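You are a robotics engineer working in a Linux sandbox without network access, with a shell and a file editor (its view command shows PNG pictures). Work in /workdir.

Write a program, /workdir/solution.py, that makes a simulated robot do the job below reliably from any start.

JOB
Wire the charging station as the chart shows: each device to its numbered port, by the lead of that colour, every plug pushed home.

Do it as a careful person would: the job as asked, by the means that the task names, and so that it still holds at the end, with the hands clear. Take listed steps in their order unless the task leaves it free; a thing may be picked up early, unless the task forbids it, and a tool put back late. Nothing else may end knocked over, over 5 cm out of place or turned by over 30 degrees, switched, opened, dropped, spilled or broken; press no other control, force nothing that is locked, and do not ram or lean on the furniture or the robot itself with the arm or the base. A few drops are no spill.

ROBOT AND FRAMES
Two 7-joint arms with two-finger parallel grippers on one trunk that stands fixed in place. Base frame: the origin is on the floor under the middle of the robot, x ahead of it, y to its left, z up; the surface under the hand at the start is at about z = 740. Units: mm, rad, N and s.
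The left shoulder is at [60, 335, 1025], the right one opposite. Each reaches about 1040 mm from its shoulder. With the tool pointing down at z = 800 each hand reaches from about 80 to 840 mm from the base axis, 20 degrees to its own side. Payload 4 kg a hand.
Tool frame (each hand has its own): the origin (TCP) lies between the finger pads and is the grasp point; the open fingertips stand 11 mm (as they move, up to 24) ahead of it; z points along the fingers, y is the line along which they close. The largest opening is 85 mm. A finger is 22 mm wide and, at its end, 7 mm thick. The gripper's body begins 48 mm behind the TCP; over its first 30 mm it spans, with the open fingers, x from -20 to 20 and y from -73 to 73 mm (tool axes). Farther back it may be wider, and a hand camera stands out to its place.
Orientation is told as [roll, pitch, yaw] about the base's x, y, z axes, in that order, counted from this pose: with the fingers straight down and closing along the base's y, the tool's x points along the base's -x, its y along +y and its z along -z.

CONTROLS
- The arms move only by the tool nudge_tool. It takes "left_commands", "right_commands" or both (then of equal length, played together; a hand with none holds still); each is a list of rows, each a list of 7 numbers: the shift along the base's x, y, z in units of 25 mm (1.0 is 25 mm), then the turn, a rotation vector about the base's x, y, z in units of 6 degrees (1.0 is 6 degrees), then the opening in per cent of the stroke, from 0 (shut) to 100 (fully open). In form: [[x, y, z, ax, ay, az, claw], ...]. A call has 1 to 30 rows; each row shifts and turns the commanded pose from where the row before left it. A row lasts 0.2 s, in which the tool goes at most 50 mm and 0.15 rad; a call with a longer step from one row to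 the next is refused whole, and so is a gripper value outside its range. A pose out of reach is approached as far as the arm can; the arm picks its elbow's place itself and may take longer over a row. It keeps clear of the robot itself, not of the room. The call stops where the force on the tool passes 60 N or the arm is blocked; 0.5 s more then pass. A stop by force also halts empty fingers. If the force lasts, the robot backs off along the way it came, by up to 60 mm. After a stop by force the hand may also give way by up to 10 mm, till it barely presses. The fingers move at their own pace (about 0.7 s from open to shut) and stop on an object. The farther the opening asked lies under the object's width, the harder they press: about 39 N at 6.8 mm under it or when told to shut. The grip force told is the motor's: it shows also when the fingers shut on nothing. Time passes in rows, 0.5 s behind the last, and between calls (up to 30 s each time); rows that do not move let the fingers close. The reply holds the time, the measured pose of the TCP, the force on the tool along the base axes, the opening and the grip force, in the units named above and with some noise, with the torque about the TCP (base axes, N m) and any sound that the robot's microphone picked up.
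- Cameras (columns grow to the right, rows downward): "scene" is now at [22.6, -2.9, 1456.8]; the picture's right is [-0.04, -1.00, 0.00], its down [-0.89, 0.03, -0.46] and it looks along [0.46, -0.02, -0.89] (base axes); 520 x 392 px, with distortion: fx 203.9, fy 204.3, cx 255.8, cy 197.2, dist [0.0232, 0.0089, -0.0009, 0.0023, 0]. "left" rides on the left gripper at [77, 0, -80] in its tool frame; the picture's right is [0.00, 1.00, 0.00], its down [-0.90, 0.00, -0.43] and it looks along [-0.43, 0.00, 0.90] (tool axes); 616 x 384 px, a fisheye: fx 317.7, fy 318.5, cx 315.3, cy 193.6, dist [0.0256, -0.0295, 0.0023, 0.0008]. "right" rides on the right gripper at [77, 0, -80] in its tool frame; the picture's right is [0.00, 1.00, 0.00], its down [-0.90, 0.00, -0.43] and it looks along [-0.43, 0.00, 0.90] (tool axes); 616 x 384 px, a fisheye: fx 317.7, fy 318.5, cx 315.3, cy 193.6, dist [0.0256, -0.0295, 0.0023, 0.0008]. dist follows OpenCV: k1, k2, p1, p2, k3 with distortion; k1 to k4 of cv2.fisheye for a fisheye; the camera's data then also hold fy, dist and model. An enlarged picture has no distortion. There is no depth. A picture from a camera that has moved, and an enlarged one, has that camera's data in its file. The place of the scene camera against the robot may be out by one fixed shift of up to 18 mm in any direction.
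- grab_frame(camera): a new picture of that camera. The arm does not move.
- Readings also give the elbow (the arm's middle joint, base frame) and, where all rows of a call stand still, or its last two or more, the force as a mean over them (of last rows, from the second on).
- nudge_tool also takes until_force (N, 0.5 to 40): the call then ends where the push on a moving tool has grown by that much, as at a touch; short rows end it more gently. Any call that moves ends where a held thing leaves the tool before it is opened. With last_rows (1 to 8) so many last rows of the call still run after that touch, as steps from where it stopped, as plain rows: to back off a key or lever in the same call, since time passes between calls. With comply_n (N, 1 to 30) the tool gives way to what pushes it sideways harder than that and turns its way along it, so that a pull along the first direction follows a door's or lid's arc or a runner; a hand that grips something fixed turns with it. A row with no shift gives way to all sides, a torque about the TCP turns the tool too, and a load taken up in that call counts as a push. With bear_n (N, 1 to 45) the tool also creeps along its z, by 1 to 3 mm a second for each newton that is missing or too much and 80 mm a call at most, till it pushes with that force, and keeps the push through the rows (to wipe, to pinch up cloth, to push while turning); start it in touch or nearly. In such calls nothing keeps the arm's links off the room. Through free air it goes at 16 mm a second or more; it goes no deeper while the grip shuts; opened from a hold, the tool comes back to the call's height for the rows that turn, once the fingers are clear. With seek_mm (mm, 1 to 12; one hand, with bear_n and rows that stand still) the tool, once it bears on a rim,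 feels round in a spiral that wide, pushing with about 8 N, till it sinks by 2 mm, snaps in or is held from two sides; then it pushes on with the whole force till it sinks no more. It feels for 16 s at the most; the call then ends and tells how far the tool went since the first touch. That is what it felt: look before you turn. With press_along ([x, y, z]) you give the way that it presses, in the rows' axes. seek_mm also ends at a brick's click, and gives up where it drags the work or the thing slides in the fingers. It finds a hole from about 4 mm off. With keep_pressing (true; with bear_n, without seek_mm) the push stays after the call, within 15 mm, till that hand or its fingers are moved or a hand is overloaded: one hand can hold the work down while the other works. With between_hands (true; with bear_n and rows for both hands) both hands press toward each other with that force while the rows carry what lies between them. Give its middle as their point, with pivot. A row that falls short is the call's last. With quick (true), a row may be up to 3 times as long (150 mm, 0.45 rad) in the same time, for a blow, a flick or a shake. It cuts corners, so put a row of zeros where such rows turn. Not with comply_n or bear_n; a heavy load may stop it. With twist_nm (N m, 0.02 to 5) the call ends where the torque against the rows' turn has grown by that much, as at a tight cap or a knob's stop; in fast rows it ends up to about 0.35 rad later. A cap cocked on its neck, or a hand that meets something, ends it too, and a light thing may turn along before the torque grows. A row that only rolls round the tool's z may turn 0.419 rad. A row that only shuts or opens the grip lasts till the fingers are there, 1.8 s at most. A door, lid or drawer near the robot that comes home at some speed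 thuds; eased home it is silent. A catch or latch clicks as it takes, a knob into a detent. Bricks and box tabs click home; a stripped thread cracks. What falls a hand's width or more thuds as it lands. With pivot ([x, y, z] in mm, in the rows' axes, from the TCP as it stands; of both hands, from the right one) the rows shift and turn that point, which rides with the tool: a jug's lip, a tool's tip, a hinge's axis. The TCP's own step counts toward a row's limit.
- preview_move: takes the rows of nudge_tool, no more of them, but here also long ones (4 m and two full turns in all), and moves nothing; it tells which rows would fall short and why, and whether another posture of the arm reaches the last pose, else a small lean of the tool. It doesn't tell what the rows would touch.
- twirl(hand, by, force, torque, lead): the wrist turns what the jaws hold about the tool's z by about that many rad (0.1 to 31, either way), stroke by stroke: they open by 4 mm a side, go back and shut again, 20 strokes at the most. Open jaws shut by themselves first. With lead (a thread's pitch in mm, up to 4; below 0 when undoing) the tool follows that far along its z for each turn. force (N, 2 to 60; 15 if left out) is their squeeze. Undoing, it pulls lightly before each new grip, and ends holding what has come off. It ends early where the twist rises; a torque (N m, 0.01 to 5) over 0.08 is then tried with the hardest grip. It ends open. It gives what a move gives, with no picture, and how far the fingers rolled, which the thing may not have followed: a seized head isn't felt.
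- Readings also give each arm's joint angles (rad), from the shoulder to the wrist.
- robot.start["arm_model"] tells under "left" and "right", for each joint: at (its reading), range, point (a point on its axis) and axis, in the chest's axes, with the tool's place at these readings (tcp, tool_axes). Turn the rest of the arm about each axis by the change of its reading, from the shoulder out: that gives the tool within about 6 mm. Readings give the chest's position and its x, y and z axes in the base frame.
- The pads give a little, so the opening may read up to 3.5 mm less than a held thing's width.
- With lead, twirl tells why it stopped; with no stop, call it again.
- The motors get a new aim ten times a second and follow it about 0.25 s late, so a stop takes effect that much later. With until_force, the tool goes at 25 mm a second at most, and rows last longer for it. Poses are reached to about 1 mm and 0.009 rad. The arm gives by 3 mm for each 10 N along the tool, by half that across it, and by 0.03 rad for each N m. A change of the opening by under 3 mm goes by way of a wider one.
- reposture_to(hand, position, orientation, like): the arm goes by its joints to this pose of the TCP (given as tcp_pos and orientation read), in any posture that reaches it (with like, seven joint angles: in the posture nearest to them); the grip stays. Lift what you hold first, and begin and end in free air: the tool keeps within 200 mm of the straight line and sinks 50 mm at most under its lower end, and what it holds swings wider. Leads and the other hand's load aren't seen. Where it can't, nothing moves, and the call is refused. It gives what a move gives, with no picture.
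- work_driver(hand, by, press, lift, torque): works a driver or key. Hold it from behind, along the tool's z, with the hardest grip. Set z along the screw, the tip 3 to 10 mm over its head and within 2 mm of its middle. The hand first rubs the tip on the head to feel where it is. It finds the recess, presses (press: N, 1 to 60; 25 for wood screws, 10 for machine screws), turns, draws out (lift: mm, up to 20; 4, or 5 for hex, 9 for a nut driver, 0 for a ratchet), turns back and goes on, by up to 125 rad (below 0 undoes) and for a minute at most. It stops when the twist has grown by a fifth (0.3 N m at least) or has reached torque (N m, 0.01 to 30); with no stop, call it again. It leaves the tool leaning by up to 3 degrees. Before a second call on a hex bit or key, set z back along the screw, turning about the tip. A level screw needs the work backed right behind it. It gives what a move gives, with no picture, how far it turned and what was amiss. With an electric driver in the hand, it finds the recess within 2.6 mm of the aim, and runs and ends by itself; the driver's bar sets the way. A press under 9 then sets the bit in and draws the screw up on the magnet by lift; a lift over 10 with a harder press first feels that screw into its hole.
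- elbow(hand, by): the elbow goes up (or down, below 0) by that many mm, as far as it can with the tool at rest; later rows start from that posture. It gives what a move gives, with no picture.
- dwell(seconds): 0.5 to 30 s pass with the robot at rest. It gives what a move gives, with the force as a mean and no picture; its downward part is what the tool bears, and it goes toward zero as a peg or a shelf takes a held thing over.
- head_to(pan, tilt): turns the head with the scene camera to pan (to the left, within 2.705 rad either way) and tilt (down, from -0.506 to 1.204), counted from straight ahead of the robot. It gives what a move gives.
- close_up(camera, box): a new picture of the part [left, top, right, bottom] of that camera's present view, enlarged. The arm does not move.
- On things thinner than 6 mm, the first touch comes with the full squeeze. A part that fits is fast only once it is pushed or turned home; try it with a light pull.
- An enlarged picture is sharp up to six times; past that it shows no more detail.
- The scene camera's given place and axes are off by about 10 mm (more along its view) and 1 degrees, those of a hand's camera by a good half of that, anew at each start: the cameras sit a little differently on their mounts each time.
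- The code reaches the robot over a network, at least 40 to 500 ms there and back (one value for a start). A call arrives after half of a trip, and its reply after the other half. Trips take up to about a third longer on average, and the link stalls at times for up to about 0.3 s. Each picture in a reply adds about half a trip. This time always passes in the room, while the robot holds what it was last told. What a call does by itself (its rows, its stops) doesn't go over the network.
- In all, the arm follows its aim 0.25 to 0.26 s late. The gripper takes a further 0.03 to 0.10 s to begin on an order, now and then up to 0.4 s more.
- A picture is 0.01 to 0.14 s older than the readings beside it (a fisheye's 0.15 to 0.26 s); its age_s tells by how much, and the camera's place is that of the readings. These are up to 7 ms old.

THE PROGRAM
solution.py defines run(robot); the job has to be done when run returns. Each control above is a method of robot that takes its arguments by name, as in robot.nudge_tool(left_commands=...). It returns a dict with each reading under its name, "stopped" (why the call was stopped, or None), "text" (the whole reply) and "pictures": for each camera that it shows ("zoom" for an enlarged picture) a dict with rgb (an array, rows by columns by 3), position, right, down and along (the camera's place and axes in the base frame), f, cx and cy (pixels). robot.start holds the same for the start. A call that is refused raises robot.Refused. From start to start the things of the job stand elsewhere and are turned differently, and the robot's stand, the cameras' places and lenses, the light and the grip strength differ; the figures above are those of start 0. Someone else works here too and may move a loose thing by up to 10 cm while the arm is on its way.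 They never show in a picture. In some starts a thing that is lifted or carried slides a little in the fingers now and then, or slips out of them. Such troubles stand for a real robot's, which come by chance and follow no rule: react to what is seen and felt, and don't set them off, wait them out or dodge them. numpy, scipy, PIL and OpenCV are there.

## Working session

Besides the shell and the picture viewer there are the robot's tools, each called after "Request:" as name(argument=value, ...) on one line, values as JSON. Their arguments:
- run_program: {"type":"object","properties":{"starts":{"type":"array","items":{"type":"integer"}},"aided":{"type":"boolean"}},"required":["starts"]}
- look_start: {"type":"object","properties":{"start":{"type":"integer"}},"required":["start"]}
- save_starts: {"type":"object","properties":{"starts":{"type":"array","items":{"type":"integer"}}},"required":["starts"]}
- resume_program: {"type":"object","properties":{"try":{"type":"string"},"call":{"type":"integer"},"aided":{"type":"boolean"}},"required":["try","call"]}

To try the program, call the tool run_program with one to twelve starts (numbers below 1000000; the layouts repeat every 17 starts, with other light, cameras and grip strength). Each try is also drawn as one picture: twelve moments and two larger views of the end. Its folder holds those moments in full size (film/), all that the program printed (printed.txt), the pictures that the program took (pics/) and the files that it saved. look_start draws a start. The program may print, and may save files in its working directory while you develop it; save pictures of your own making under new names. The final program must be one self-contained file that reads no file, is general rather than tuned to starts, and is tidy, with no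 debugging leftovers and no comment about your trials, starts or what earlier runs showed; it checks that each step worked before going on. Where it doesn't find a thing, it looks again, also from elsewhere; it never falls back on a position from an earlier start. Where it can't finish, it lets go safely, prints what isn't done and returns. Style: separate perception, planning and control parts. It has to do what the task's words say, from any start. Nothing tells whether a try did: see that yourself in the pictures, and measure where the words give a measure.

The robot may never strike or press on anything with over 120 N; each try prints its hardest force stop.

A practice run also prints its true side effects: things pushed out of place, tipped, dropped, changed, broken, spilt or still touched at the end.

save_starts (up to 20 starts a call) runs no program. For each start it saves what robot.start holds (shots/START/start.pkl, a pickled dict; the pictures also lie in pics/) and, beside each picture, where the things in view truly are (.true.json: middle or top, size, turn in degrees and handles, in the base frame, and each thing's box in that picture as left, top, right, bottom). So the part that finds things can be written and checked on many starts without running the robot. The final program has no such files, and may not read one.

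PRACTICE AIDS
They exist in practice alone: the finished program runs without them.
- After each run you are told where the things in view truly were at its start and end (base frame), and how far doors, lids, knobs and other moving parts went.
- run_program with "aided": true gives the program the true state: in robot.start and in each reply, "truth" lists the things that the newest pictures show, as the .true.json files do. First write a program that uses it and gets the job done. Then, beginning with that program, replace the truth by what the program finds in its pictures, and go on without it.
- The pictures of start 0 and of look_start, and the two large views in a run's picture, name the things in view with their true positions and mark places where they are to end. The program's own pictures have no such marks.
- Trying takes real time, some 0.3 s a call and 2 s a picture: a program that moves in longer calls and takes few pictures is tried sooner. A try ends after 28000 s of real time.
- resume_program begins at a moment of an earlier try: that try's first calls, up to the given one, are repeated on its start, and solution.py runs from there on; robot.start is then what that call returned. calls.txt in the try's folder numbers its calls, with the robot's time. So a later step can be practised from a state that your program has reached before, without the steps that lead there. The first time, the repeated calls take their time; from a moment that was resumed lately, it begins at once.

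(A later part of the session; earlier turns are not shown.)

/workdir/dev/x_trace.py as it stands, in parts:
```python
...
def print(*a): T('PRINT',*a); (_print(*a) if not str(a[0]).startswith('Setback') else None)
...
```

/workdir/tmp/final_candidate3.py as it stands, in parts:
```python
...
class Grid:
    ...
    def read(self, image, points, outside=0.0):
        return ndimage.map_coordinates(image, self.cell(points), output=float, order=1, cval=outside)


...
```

Request:
run_program(starts=[624,625,626,627,628,701,702,706,707,709,710,711])

```text
start 624: the program ran to its end; ended at 770 s after 460 calls; force stops 0; side effects: none; picture: runs/048_start624/film.png
truly, at the start (base frame, mm): red lead middle [358.0, 114.0, 743.0]; red plug middle [476.0, 117.0, 744.0], turned -101.0 degrees; red plug middle [468.0, 63.0, 744.0], turned -102.0 degrees; blue lead middle [302.0, -154.0, 742.0]; blue plug middle [422.0, -165.0, 744.0], turned -109.0 degrees; blue plug middle [404.0, -218.0, 744.0], turned -109.0 degrees; yellow lead middle [342.0, 188.0, 743.0]; yellow plug middle [449.0, 246.0, 744.0], turned -74.0 degrees; yellow plug middle [460.0, 193.0, 744.0], turned -78.0 degrees; green lead middle [385.0, -3.0, 742.0]; green plug middle [502.0, 22.0, 744.0], turned -91.0 degrees; green plug middle [501.0, -34.0, 744.0], turned -91.0 degrees; loan phone middle [612.0, 225.0, 768.0], turned -90.0 degrees; pocket router middle [589.0, -245.0, 768.0], turned -90.0 degrees; power bank middle [590.0, 125.0, 768.0], turned -90.0 degrees; travel speaker middle [583.0, -145.0, 775.0], turned -90.0 degrees
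truly, at the end (base frame, mm): red lead middle [424.0, 116.0, 754.0]; red plug middle [528.0, 225.0, 768.0], turned -90.0 degrees; red plug middle [528.0, 8.0, 768.0], turned -90.0 degrees; blue lead middle [413.0, 80.0, 755.0]; blue plug middle [528.0, 126.0, 768.0], turned -90.0 degrees; blue plug middle [528.0, 44.0, 768.0], turned -90.0 degrees; yellow lead middle [413.0, -104.0, 754.0]; yellow plug middle [528.0, -63.0, 768.0], turned -90.0 degrees; yellow plug middle [528.0, -144.0, 768.0], turned -90.0 degrees; green lead middle [424.0, -135.0, 754.0]; green plug middle [528.0, -28.0, 768.0], turned -90.0 degrees; green plug middle [528.0, -244.0, 768.0], turned -90.0 degrees; switch module middle [296.0, 551.0, 752.0], turned -93.0 degrees; switch module middle [296.0, 604.0, 752.0], turned -86.0 degrees; scrap tray middle [335.0, -480.0, 755.0], turned -90.0 degrees; earpiece speaker middle [350.0, -610.0, 749.0], turned -90.0 degrees
All eight plugs are home.

start 625: the program ran to its end; ended at 962 s after 580 calls; force stops 0; side effects: none; picture: runs/048_start625/film.png
truly, at the start (base frame, mm): red lead middle [333.0, -125.0, 743.0]; red plug middle [418.0, -39.0, 744.0], turned -57.0 degrees; red plug middle [445.0, -86.0, 744.0], turned -60.0 degrees; blue lead middle [316.0, -313.0, 742.0]; blue plug middle [436.0, -318.0, 744.0], turned -106.0 degrees; blue plug middle [420.0, -372.0, 744.0], turned -106.0 degrees; yellow lead middle [302.0, -20.0, 742.0]; yellow plug middle [382.0, 70.0, 744.0], turned -55.0 degrees; yellow plug middle [414.0, 24.0, 744.0], turned -55.0 degrees; green lead middle [315.0, -180.0, 743.0]; green plug middle [436.0, -198.0, 744.0], turned -109.0 degrees; green plug middle [411.0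, -247.0, 744.0], turned -112.0 degrees; pocket router middle [539.0, -345.0, 768.0], turned -90.0 degrees; earpiece cap middle [550.0, -620.0, 752.0], turned -90.0 degrees; power bank middle [540.0, 25.0, 768.0], turned -90.0 degrees; travel speaker middle [533.0, -245.0, 775.0], turned -90.0 degrees
truly, at the end (base frame, mm): red lead middle [373.0, 17.0, 755.0]; red plug middle [478.0, -92.0, 768.0], turned 90.0 degrees; red plug middle [478.0, 124.0, 768.0], turned 90.0 degrees; blue lead middle [363.0, -20.0, 755.0]; blue plug middle [478.0, 25.0, 768.0], turned -90.0 degrees; blue plug middle [478.0, -56.0, 768.0], turned -90.0 degrees; yellow lead middle [363.0, -207.0, 754.0]; yellow plug middle [478.0, -164.0, 768.0], turned -90.0 degrees; yellow plug middle [478.0, -245.0, 768.0], turned -90.0 degrees; green lead middle [374.0, -233.0, 754.0]; green plug middle [478.0, -128.0, 768.0], turned -90.0 degrees; green plug middle [478.0, -346.0, 768.0], turned -90.0 degrees; scrap tray middle [285.0, -580.0, 755.0], turned -90.0 degrees; switch module middle [246.0, 557.0, 752.0], turned -92.0 degrees; wide rocker middle [332.0, 482.0, 744.0], turned -94.0 degrees; switch module middle [246.0, 504.0, 752.0], turned -86.0 degrees
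All eight plugs are home.

start 626: the program ran to its end; ended at 857 s after 459 calls; force stops 0; side effects: none; picture: runs/048_start626/film.png
truly, at the start (base frame, mm): red lead middle [413.0, -76.0, 742.0]; red plug middle [514.0, -11.0, 744.0], turned -71.0 degrees; red plug middle [532.0, -64.0, 744.0], turned -71.0 degrees; blue lead middle [438.0, -239.0, 743.0]; blue plug middle [553.0, -272.0, 744.0], turned -119.0 degrees; blue plug middle [525.0, -322.0, 744.0], turned -119.0 degrees; yellow lead middle [380.0, 77.0, 742.0]; yellow plug middle [500.0, 83.0, 744.0], turned -101.0 degrees; yellow plug middle [489.0, 28.0, 744.0], turned -101.0 degrees; green lead middle [414.0, -260.0, 744.0]; green plug middle [503.0, -178.0, 745.0], turned -62.0 degrees; green plug middle [528.0, -228.0, 745.0], turned -60.0 degrees; travel speaker middle [633.0, -245.0, 775.0], turned -90.0 degrees; pocket router middle [639.0, -345.0, 768.0], turned -90.0 degrees; power bank middle [640.0, 25.0, 768.0], turned -90.0 degrees; loan phone middle [662.0, 125.0, 768.0], turned -90.0 degrees
truly, at the end (base frame, mm): red lead middle [474.0, 16.0, 754.0]; red plug middle [578.0, 125.0, 768.0], turned -90.0 degrees; red plug middle [578.0, -92.0, 768.0], turned -90.0 degrees; blue lead middle [463.0, -20.0, 755.0]; blue plug middle [578.0, 25.0, 768.0], turned -90.0 degrees; blue plug middle [578.0, -56.0, 768.0], turned -90.0 degrees; yellow lead middle [463.0, -201.0, 754.0]; yellow plug middle [578.0, -164.0, 768.0], turned -90.0 degrees; yellow plug middle [578.0, -244.0, 768.0], turned -90.0 degrees; green lead middle [474.0, -236.0, 753.0]; green plug middle [578.0, -127.0, 768.0], turned -90.0 degrees; green plug middle [578.0, -345.0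, 768.0], turned -90.0 degrees; switch module middle [346.0, 557.0, 752.0], turned -92.0 degrees; switch module middle [346.0, 504.0, 752.0], turned -86.0 degrees; switch module middle [346.0, 610.0, 752.0], turned -85.0 degrees; scrap tray middle [385.0, -580.0, 755.0], turned -90.0 degrees
All eight plugs are home.

start 627: the program ran to its end; ended at 712 s after 430 calls; force stops 0; side effects: none; picture: runs/048_start627/film.png
truly, at the start (base frame, mm): red lead middle [358.0, 170.0, 742.0]; red plug middle [478.0, 168.0, 744.0], turned -105.0 degrees; red plug middle [464.0, 114.0, 744.0], turned -105.0 degrees; blue lead middle [362.0, -131.0, 742.0]; blue plug middle [478.0, -161.0, 744.0], turned -118.0 degrees; blue plug middle [452.0, -210.0, 744.0], turned -118.0 degrees; yellow lead middle [374.0, 272.0, 742.0]; yellow plug middle [493.0, 267.0, 744.0], turned -106.0 degrees; yellow plug middle [478.0, 213.0, 744.0], turned -106.0 degrees; green lead middle [330.0, 67.0, 742.0]; green plug middle [449.0, 51.0, 744.0], turned -111.0 degrees; green plug middle [429.0, -2.0, 744.0], turned -111.0 degrees; pocket router middle [589.0, -195.0, 768.0], turned -90.0 degrees; travel speaker middle [583.0, -95.0, 775.0], turned -90.0 degrees; loan phone middle [612.0, 275.0, 768.0], turned -90.0 degrees; power bank middle [590.0, 175.0, 768.0], turned -90.0 degrees
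truly, at the end (base frame, mm): red lead middle [423.0, 167.0, 753.0]; red plug middle [528.0, 274.0, 768.0], turned -90.0 degrees; red plug middle [528.0, 58.0, 768.0], turned -90.0 degrees; blue lead middle [413.0, 130.0, 754.0]; blue plug middle [528.0, 175.0, 768.0], turned -90.0 degrees; blue plug middle [528.0, 94.0, 768.0], turned -90.0 degrees; yellow lead middle [413.0, -51.0, 755.0]; yellow plug middle [528.0, -14.0, 768.0], turned -90.0 degrees; yellow plug middle [528.0, -95.0, 768.0], turned -90.0 degrees; green lead middle [424.0, -86.0, 754.0]; green plug middle [528.0, 22.0, 768.0], turned -90.0 degrees; green plug middle [528.0, -195.0, 768.0], turned -90.0 degrees; earpiece speaker middle [350.0, -560.0, 749.0], turned -90.0 degrees; switch module middle [296.0, 601.0, 752.0], turned -93.0 degrees; wide rocker middle [382.0, 568.0, 744.0], turned -93.0 degrees; cover frame middle [330.0, 460.0, 747.0], turned -92.0 degrees
All eight plugs are home.

start 628: the program ran to its end; ended at 677 s after 415 calls; force stops 0; side effects: none; picture: runs/048_start628/film.png
truly, at the start (base frame, mm): red lead middle [425.0, -32.0, 742.0]; red plug middle [500.0, 62.0, 744.0], turned -52.0 degrees; red plug middle [534.0, 18.0, 744.0], turned -52.0 degrees; blue lead middle [338.0, -169.0, 743.0]; blue plug middle [434.0, -93.0, 744.0], turned -65.0 degrees; blue plug middle [454.0, -147.0, 744.0], turned -64.0 degrees; yellow lead middle [415.0, 204.0, 742.0]; yellow plug middle [520.0, 262.0, 744.0], turned -75.0 degrees; yellow plug middle [535.0, 208.0, 744.0], turned -75.0 degrees; green lead middle [415.0, -161.0, 742.0]; green plug middle [510.0, -87.0, 744.0], turned -66.0 degrees; green plug middle [533.0, -139.0, 744.0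], turned -66.0 degrees; power bank middle [640.0, 125.0, 768.0], turned -90.0 degrees; loan phone middle [662.0, 225.0, 768.0], turned -90.0 degrees; pocket router middle [639.0, -245.0, 768.0], turned -90.0 degrees; travel speaker middle [633.0, -145.0, 775.0], turned -90.0 degrees
truly, at the end (base frame, mm): red lead middle [473.0, 116.0, 754.0]; red plug middle [578.0, 224.0, 768.0], turned -90.0 degrees; red plug middle [578.0, 8.0, 768.0], turned -90.0 degrees; blue lead middle [463.0, 79.0, 755.0]; blue plug middle [578.0, 124.0, 768.0], turned -90.0 degrees; blue plug middle [578.0, 44.0, 768.0], turned -90.0 degrees; yellow lead middle [463.0, -98.0, 754.0]; yellow plug middle [578.0, -63.0, 768.0], turned -90.0 degrees; yellow plug middle [578.0, -144.0, 768.0], turned -90.0 degrees; green lead middle [474.0, -136.0, 753.0]; green plug middle [578.0, -28.0, 768.0], turned -90.0 degrees; green plug middle [578.0, -245.0, 768.0], turned -90.0 degrees; switch module middle [346.0, 551.0, 752.0], turned -93.0 degrees; switch module middle [346.0, 604.0, 752.0], turned -86.0 degrees; scrap tray middle [385.0, -480.0, 755.0], turned -90.0 degrees; earpiece speaker middle [400.0, -610.0, 749.0], turned -90.0 degrees
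All eight plugs are home.

start 701: the program ran to its end; ended at 752 s after 456 calls; force stops 0; side effects: none; picture: runs/048_start701/film.png
truly, at the start (base frame, mm): red lead middle [354.0, 105.0, 744.0]; red plug middle [473.0, 70.0, 745.0], turned -120.0 degrees; red plug middle [436.0, 20.0, 744.0], turned -117.0 degrees; blue lead middle [363.0, -182.0, 742.0]; blue plug middle [483.0, -187.0, 744.0], turned -106.0 degrees; blue plug middle [468.0, -241.0, 744.0], turned -106.0 degrees; yellow lead middle [360.0, 102.0, 744.0]; yellow plug middle [454.0, 174.0, 744.0], turned -69.0 degrees; yellow plug middle [481.0, 122.0, 744.0], turned -66.0 degrees; green lead middle [375.0, -28.0, 742.0]; green plug middle [490.0, -61.0, 744.0], turned -120.0 degrees; green plug middle [462.0, -110.0, 744.0], turned -120.0 degrees; power bank middle [590.0, 125.0, 768.0], turned -90.0 degrees; loan phone middle [612.0, 225.0, 768.0], turned -90.0 degrees; travel speaker middle [583.0, -145.0, 775.0], turned -90.0 degrees; pocket router middle [589.0, -245.0, 768.0], turned -90.0 degrees
truly, at the end (base frame, mm): red lead middle [423.0, 116.0, 753.0]; red plug middle [528.0, 225.0, 768.0], turned -90.0 degrees; red plug middle [528.0, 8.0, 768.0], turned -90.0 degrees; blue lead middle [413.0, 80.0, 754.0]; blue plug middle [528.0, 124.0, 768.0], turned -90.0 degrees; blue plug middle [528.0, 44.0, 768.0], turned -90.0 degrees; yellow lead middle [413.0, -102.0, 755.0]; yellow plug middle [528.0, -64.0, 768.0], turned -90.0 degrees; yellow plug middle [528.0, -144.0, 768.0], turned -90.0 degrees; green lead middle [424.0, -135.0, 754.0]; green plug middle [528.0, -28.0, 768.0], turned -90.0 degrees; green plug middle [528.0, -244.0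, 768.0], turned -90.0 degrees; switch module middle [296.0, 551.0, 752.0], turned -93.0 degrees; switch module middle [296.0, 604.0, 752.0], turned -86.0 degrees; scrap tray middle [335.0, -480.0, 755.0], turned -90.0 degrees; earpiece speaker middle [350.0, -610.0, 749.0], turned -90.0 degrees
All eight plugs are home.

start 702: the program ran to its end; ended at 930 s after 508 calls; force stops 0; side effects: none; picture: runs/048_start702/film.png
truly, at the start (base frame, mm): red lead middle [346.0, -40.0, 742.0]; red plug middle [435.0, 40.0, 744.0], turned -62.0 degrees; red plug middle [462.0, -9.0, 744.0], turned -62.0 degrees; blue lead middle [331.0, -278.0, 743.0]; blue plug middle [451.0, -268.0, 744.0], turned -92.0 degrees; blue plug middle [441.0, -319.0, 744.0], turned -100.0 degrees; yellow lead middle [263.0, 97.0, 742.0]; yellow plug middle [380.0, 69.0, 744.0], turned -117.0 degrees; yellow plug middle [354.0, 19.0, 744.0], turned -117.0 degrees; green lead middle [336.0, -205.0, 743.0]; green plug middle [443.0, -144.0, 744.0], turned -74.0 degrees; green plug middle [453.0, -200.0, 744.0], turned -73.0 degrees; pocket router middle [589.0, -295.0, 768.0], turned -90.0 degrees; travel speaker middle [583.0, -195.0, 775.0], turned -90.0 degrees; power bank middle [590.0, 75.0, 768.0], turned -90.0 degrees; loan phone middle [612.0, 175.0, 768.0], turned -90.0 degrees
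truly, at the end (base frame, mm): red lead middle [423.0, 67.0, 754.0]; red plug middle [528.0, 174.0, 768.0], turned -90.0 degrees; red plug middle [528.0, -41.0, 768.0], turned -90.0 degrees; blue lead middle [413.0, 31.0, 755.0]; blue plug middle [528.0, 75.0, 768.0], turned -90.0 degrees; blue plug middle [528.0, -6.0, 768.0], turned -90.0 degrees; yellow lead middle [413.0, -153.0, 755.0]; yellow plug middle [528.0, -114.0, 768.0], turned -90.0 degrees; yellow plug middle [528.0, -195.0, 768.0], turned -90.0 degrees; green lead middle [424.0, -186.0, 754.0]; green plug middle [528.0, -78.0, 768.0], turned -90.0 degrees; green plug middle [528.0, -294.0, 768.0], turned -90.0 degrees; switch module middle [296.0, 554.0, 752.0], turned -86.0 degrees; switch module middle [296.0, 501.0, 752.0], turned -93.0 degrees; scrap tray middle [335.0, -530.0, 755.0], turned -90.0 degrees; switch module middle [296.0, 607.0, 752.0], turned -92.0 degrees
All eight plugs are home.

start 706: the program ran to its end; ended at 912 s after 513 calls; force stops 0; side effects: none; picture: runs/048_start706/film.png
truly, at the start (base frame, mm): red lead middle [352.0, 45.0, 743.0]; red plug middle [448.0, 118.0, 744.0], turned -65.0 degrees; red plug middle [470.0, 65.0, 744.0], turned -66.0 degrees; blue lead middle [316.0, -141.0, 742.0]; blue plug middle [434.0, -162.0, 744.0], turned -114.0 degrees; blue plug middle [412.0, -213.0, 744.0], turned -114.0 degrees; yellow lead middle [386.0, 234.0, 742.0]; yellow plug middle [502.0, 267.0, 744.0], turned -87.0 degrees; yellow plug middle [504.0, 211.0, 744.0], turned -87.0 degrees; green lead middle [333.0, 33.0, 744.0]; green plug middle [451.0, 13.0, 745.0], turned -113.0 degrees; green plug middle [428.0, -39.0,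 744.0], turned -113.0 degrees; loan phone middle [612.0, 225.0, 768.0], turned -90.0 degrees; power bank middle [590.0, 125.0, 768.0], turned -90.0 degrees; cover frame middle [460.0, 410.0, 747.0], turned -87.0 degrees; socket module middle [575.0, 425.0, 754.0], turned -86.0 degrees
truly, at the end (base frame, mm): red lead middle [423.0, 114.0, 754.0]; red plug middle [528.0, 225.0, 768.0], turned -90.0 degrees; red plug middle [528.0, 8.0, 768.0], turned -90.0 degrees; blue lead middle [413.0, 79.0, 755.0]; blue plug middle [528.0, 124.0, 768.0], turned -90.0 degrees; blue plug middle [528.0, 44.0, 768.0], turned -90.0 degrees; yellow lead middle [413.0, -100.0, 755.0]; yellow plug middle [528.0, -64.0, 768.0], turned -90.0 degrees; yellow plug middle [528.0, -144.0, 768.0], turned -90.0 degrees; green lead middle [424.0, -130.0, 755.0]; green plug middle [528.0, -28.0, 768.0], turned -90.0 degrees; green plug middle [528.0, -245.0, 768.0], turned -90.0 degrees; switch module middle [296.0, 551.0, 752.0], turned -93.0 degrees; switch module middle [296.0, 604.0, 752.0], turned -86.0 degrees; scrap tray middle [335.0, -480.0, 755.0], turned -90.0 degrees; wide rocker middle [382.0, 518.0, 744.0], turned -93.0 degrees
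All eight plugs are home.

start 707: the program ran to its end; ended at 760 s after 459 calls; force stops 0; side effects: none; picture: runs/048_start707/film.png
truly, at the start (base frame, mm): red lead middle [363.0, 62.0, 743.0]; red plug middle [471.0, 12.0, 744.0], turned -127.0 degrees; red plug middle [439.0, -31.0, 744.0], turned -128.0 degrees; blue lead middle [281.0, -210.0, 742.0]; blue plug middle [395.0, -247.0, 744.0], turned -122.0 degrees; blue plug middle [366.0, -295.0, 744.0], turned -122.0 degrees; yellow lead middle [366.0, 111.0, 743.0]; yellow plug middle [482.0, 116.0, 744.0], turned -97.0 degrees; yellow plug middle [481.0, 79.0, 744.0], turned -99.0 degrees; green lead middle [376.0, -99.0, 742.0]; green plug middle [491.0, -65.0, 744.0], turned -87.0 degrees; green plug middle [493.0, -121.0, 744.0], turned -87.0 degrees; travel speaker middle [583.0, -245.0, 775.0], turned -90.0 degrees; pocket router middle [589.0, -345.0, 768.0], turned -90.0 degrees; power bank middle [590.0, 25.0, 768.0], turned -90.0 degrees; loan phone middle [612.0, 125.0, 768.0], turned -90.0 degrees
truly, at the end (base frame, mm): red lead middle [423.0, 14.0, 754.0]; red plug middle [528.0, 125.0, 768.0], turned -90.0 degrees; red plug middle [528.0, -92.0, 768.0], turned -90.0 degrees; blue lead middle [413.0, -16.0, 755.0]; blue plug middle [528.0, 26.0, 768.0], turned -90.0 degrees; blue plug middle [528.0, -56.0, 768.0], turned -90.0 degrees; yellow lead middle [413.0, -200.0, 755.0]; yellow plug middle [528.0, -164.0, 768.0], turned -90.0 degrees; yellow plug middle [528.0, -244.0, 768.0], turned -90.0 degrees; green lead middle [424.0, -236.0, 753.0]; green plug middle [528.0, -128.0, 768.0], turned -90.0 degrees; green plug middle [528.0, -345.0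, 768.0], turned -90.0 degrees; switch module middle [296.0, 557.0, 752.0], turned -92.0 degrees; switch module middle [296.0, 504.0, 752.0], turned -86.0 degrees; scrap tray middle [335.0, -580.0, 755.0], turned -90.0 degrees; switch module middle [296.0, 610.0, 752.0], turned -85.0 degrees
All eight plugs are home.

start 709: the program ran to its end; ended at 855 s after 460 calls; force stops 0; side effects: none; picture: runs/048_start709/film.png
truly, at the start (base frame, mm): red lead middle [358.0, 114.0, 743.0]; red plug middle [476.0, 117.0, 744.0], turned -101.0 degrees; red plug middle [468.0, 63.0, 744.0], turned -102.0 degrees; blue lead middle [302.0, -154.0, 742.0]; blue plug middle [422.0, -165.0, 744.0], turned -109.0 degrees; blue plug middle [404.0, -218.0, 744.0], turned -109.0 degrees; yellow lead middle [342.0, 188.0, 743.0]; yellow plug middle [449.0, 246.0, 744.0], turned -74.0 degrees; yellow plug middle [460.0, 193.0, 744.0], turned -78.0 degrees; green lead middle [385.0, -3.0, 742.0]; green plug middle [502.0, 22.0, 744.0], turned -91.0 degrees; green plug middle [501.0, -34.0, 744.0], turned -91.0 degrees; power bank middle [590.0, 125.0, 768.0], turned -90.0 degrees; loan phone middle [612.0, 225.0, 768.0], turned -90.0 degrees; cover frame middle [460.0, 410.0, 747.0], turned -87.0 degrees; socket module middle [575.0, 425.0, 754.0], turned -86.0 degrees
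truly, at the end (base frame, mm): red lead middle [424.0, 117.0, 754.0]; red plug middle [528.0, 225.0, 768.0], turned -90.0 degrees; red plug middle [528.0, 8.0, 768.0], turned -90.0 degrees; blue lead middle [413.0, 81.0, 755.0]; blue plug middle [528.0, 124.0, 768.0], turned -90.0 degrees; blue plug middle [528.0, 44.0, 768.0], turned -90.0 degrees; yellow lead middle [413.0, -102.0, 754.0]; yellow plug middle [528.0, -64.0, 768.0], turned -90.0 degrees; yellow plug middle [528.0, -145.0, 768.0], turned -90.0 degrees; green lead middle [424.0, -136.0, 753.0]; green plug middle [528.0, -28.0, 768.0], turned -90.0 degrees; green plug middle [528.0, -244.0, 768.0], turned -90.0 degrees; switch module middle [296.0, 551.0, 752.0], turned -93.0 degrees; switch module middle [296.0, 604.0, 752.0], turned -86.0 degrees; scrap tray middle [335.0, -480.0, 755.0], turned -90.0 degrees; earpiece speaker middle [350.0, -610.0, 749.0], turned -90.0 degrees
All eight plugs are home.

start 710: the program ran to its end; ended at 875 s after 543 calls; force stops 0; side effects: none; picture: runs/048_start710/film.png
truly, at the start (base frame, mm): red lead middle [333.0, -125.0, 743.0]; red plug middle [418.0, -39.0, 744.0], turned -57.0 degrees; red plug middle [445.0, -86.0, 744.0], turned -60.0 degrees; blue lead middle [316.0, -313.0, 742.0]; blue plug middle [436.0, -318.0, 744.0], turned -106.0 degrees; blue plug middle [420.0, -372.0, 744.0], turned -106.0 degrees; yellow lead middle [302.0, -20.0, 742.0]; yellow plug middle [382.0, 70.0, 744.0], turned -55.0 degrees; yellow plug middle [414.0, 24.0, 744.0], turned -55.0 degrees; green lead middle [315.0, -180.0, 743.0]; green plug middle [436.0, -198.0, 744.0], turned -109.0 degrees; green plug middle [411.0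, -247.0, 744.0], turned -112.0 degrees; power bank middle [540.0, 25.0, 768.0], turned -90.0 degrees; loan phone middle [562.0, 125.0, 768.0], turned -90.0 degrees; television cord middle [862.0, 30.0, 960.0]; pocket router middle [539.0, -345.0, 768.0], turned -90.0 degrees
truly, at the end (base frame, mm): red lead middle [373.0, 16.0, 755.0]; red plug middle [478.0, 125.0, 768.0], turned -90.0 degrees; red plug middle [478.0, -92.0, 768.0], turned -90.0 degrees; blue lead middle [363.0, -8.0, 754.0]; blue plug middle [478.0, 26.0, 768.0], turned -90.0 degrees; blue plug middle [478.0, -56.0, 768.0], turned -90.0 degrees; yellow lead middle [363.0, -208.0, 755.0]; yellow plug middle [478.0, -164.0, 768.0], turned -90.0 degrees; yellow plug middle [478.0, -245.0, 768.0], turned -90.0 degrees; green lead middle [374.0, -236.0, 753.0]; green plug middle [478.0, -128.0, 768.0], turned -90.0 degrees; green plug middle [478.0, -345.0, 768.0], turned -90.0 degrees; scrap tray middle [285.0, -580.0, 755.0], turned -90.0 degrees; switch module middle [246.0, 557.0, 752.0], turned -92.0 degrees; wide rocker middle [332.0, 482.0, 744.0], turned -94.0 degrees; switch module middle [246.0, 504.0, 752.0], turned -86.0 degrees
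All eight plugs are home.

start 711: the program ran to its end; ended at 856 s after 501 calls; force stops 0; side effects: none; picture: runs/048_start711/film.png
truly, at the start (base frame, mm): red lead middle [413.0, -76.0, 742.0]; red plug middle [514.0, -11.0, 744.0], turned -71.0 degrees; red plug middle [532.0, -64.0, 744.0], turned -71.0 degrees; blue lead middle [438.0, -239.0, 743.0]; blue plug middle [553.0, -272.0, 744.0], turned -119.0 degrees; blue plug middle [525.0, -322.0, 744.0], turned -119.0 degrees; yellow lead middle [380.0, 77.0, 742.0]; yellow plug middle [500.0, 83.0, 744.0], turned -101.0 degrees; yellow plug middle [489.0, 28.0, 744.0], turned -101.0 degrees; green lead middle [414.0, -260.0, 744.0]; green plug middle [503.0, -178.0, 745.0], turned -62.0 degrees; green plug middle [528.0, -228.0, 745.0], turned -60.0 degrees; travel speaker middle [633.0, -245.0, 775.0], turned -90.0 degrees; pocket router middle [639.0, -345.0, 768.0], turned -90.0 degrees; power bank middle [640.0, 25.0, 768.0], turned -90.0 degrees; loan phone middle [662.0, 125.0, 768.0], turned -90.0 degrees
truly, at the end (base frame, mm): red lead middle [473.0, 13.0, 754.0]; red plug middle [578.0, 124.0, 768.0], turned -90.0 degrees; red plug middle [578.0, -91.0, 768.0], turned -90.0 degrees; blue lead middle [463.0, -18.0, 755.0]; blue plug middle [578.0, 24.0, 768.0], turned -90.0 degrees; blue plug middle [578.0, -55.0, 768.0], turned -90.0 degrees; yellow lead middle [463.0, -201.0, 755.0]; yellow plug middle [578.0, -164.0, 768.0], turned -90.0 degrees; yellow plug middle [578.0, -245.0, 768.0], turned -90.0 degrees; green lead middle [474.0, -235.0, 753.0]; green plug middle [578.0, -128.0, 768.0], turned -90.0 degrees; green plug middle [578.0, -344.0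, 768.0], turned -90.0 degrees; switch module middle [346.0, 557.0, 752.0], turned -92.0 degrees; switch module middle [346.0, 504.0, 752.0], turned -86.0 degrees; switch module middle [346.0, 610.0, 752.0], turned -85.0 degrees; scrap tray middle [385.0, -580.0, 755.0], turned -90.0 degrees
All eight plugs are home.
```

```bash
cd /workdir; for d in runs/048_*; do echo "$d: $(tr '\n' '|' < $d/printed.txt)"; done; cmp solution.py tmp/final_candidate3.py && cmp solution.py runs/048_start711/solution.py && cmp solution.py runs/047_start612/solution.py && echo "solution.py is the file that was run"; python3 - <<'E'
import ast,re
s=open('/workdir/solution.py').read(); t=ast.parse(s)
names=set()
for n in ast.walk(t):
    if isinstance(n,(ast.FunctionDef,ast.ClassDef)): names.add(n.name)
for n in t.body:
    if isinstance(n,ast.Assign):
        names|={x.id for g in n.targets for x in ast.walk(g) if isinstance(x,ast.Name)}
    if isinstance(n,(ast.Import,ast.ImportFrom)): names|={a.asname or a.name for a in n.names}
print('used once:',[n for n in names if len(re.findall(r'\b'+n+r'\b',s))<2])
print('file access:',re.findall(r'\bopen\(|pickle|imread|imwrite|np\.load|truth',s))
E
grep -n "print(" solution.py
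```

```text
runs/048_start624: All eight plugs are home.|
runs/048_start625: All eight plugs are home.|
runs/048_start626: All eight plugs are home.|
runs/048_start627: All eight plugs are home.|
runs/048_start628: All eight plugs are home.|
runs/048_start701: All eight plugs are home.|
runs/048_start702: All eight plugs are home.|
runs/048_start706: All eight plugs are home.|
runs/048_start707: All eight plugs are home.|
runs/048_start709: All eight plugs are home.|
runs/048_start710: All eight plugs are home.|
runs/048_start711: All eight plugs are home.|
solution.py is the file that was run
used once: []
file access: []
1916:        print(f"Setback: {trouble}.")
2000:    print(f"Not done: {'; '.join(undone)}." if undone else "All eight plugs are home.")
```

View /workdir/runs/048_start625/film.png

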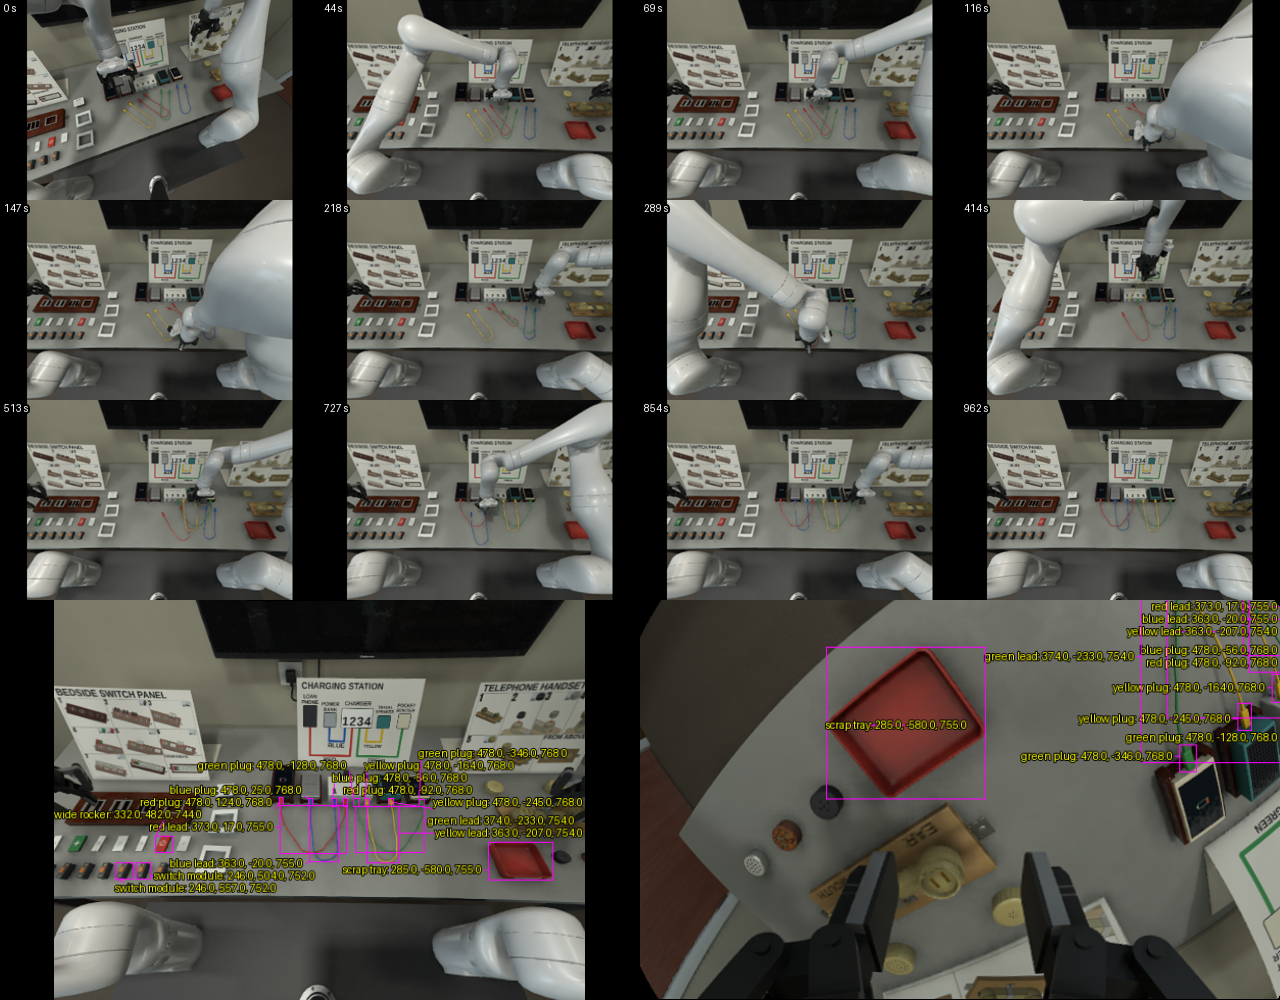

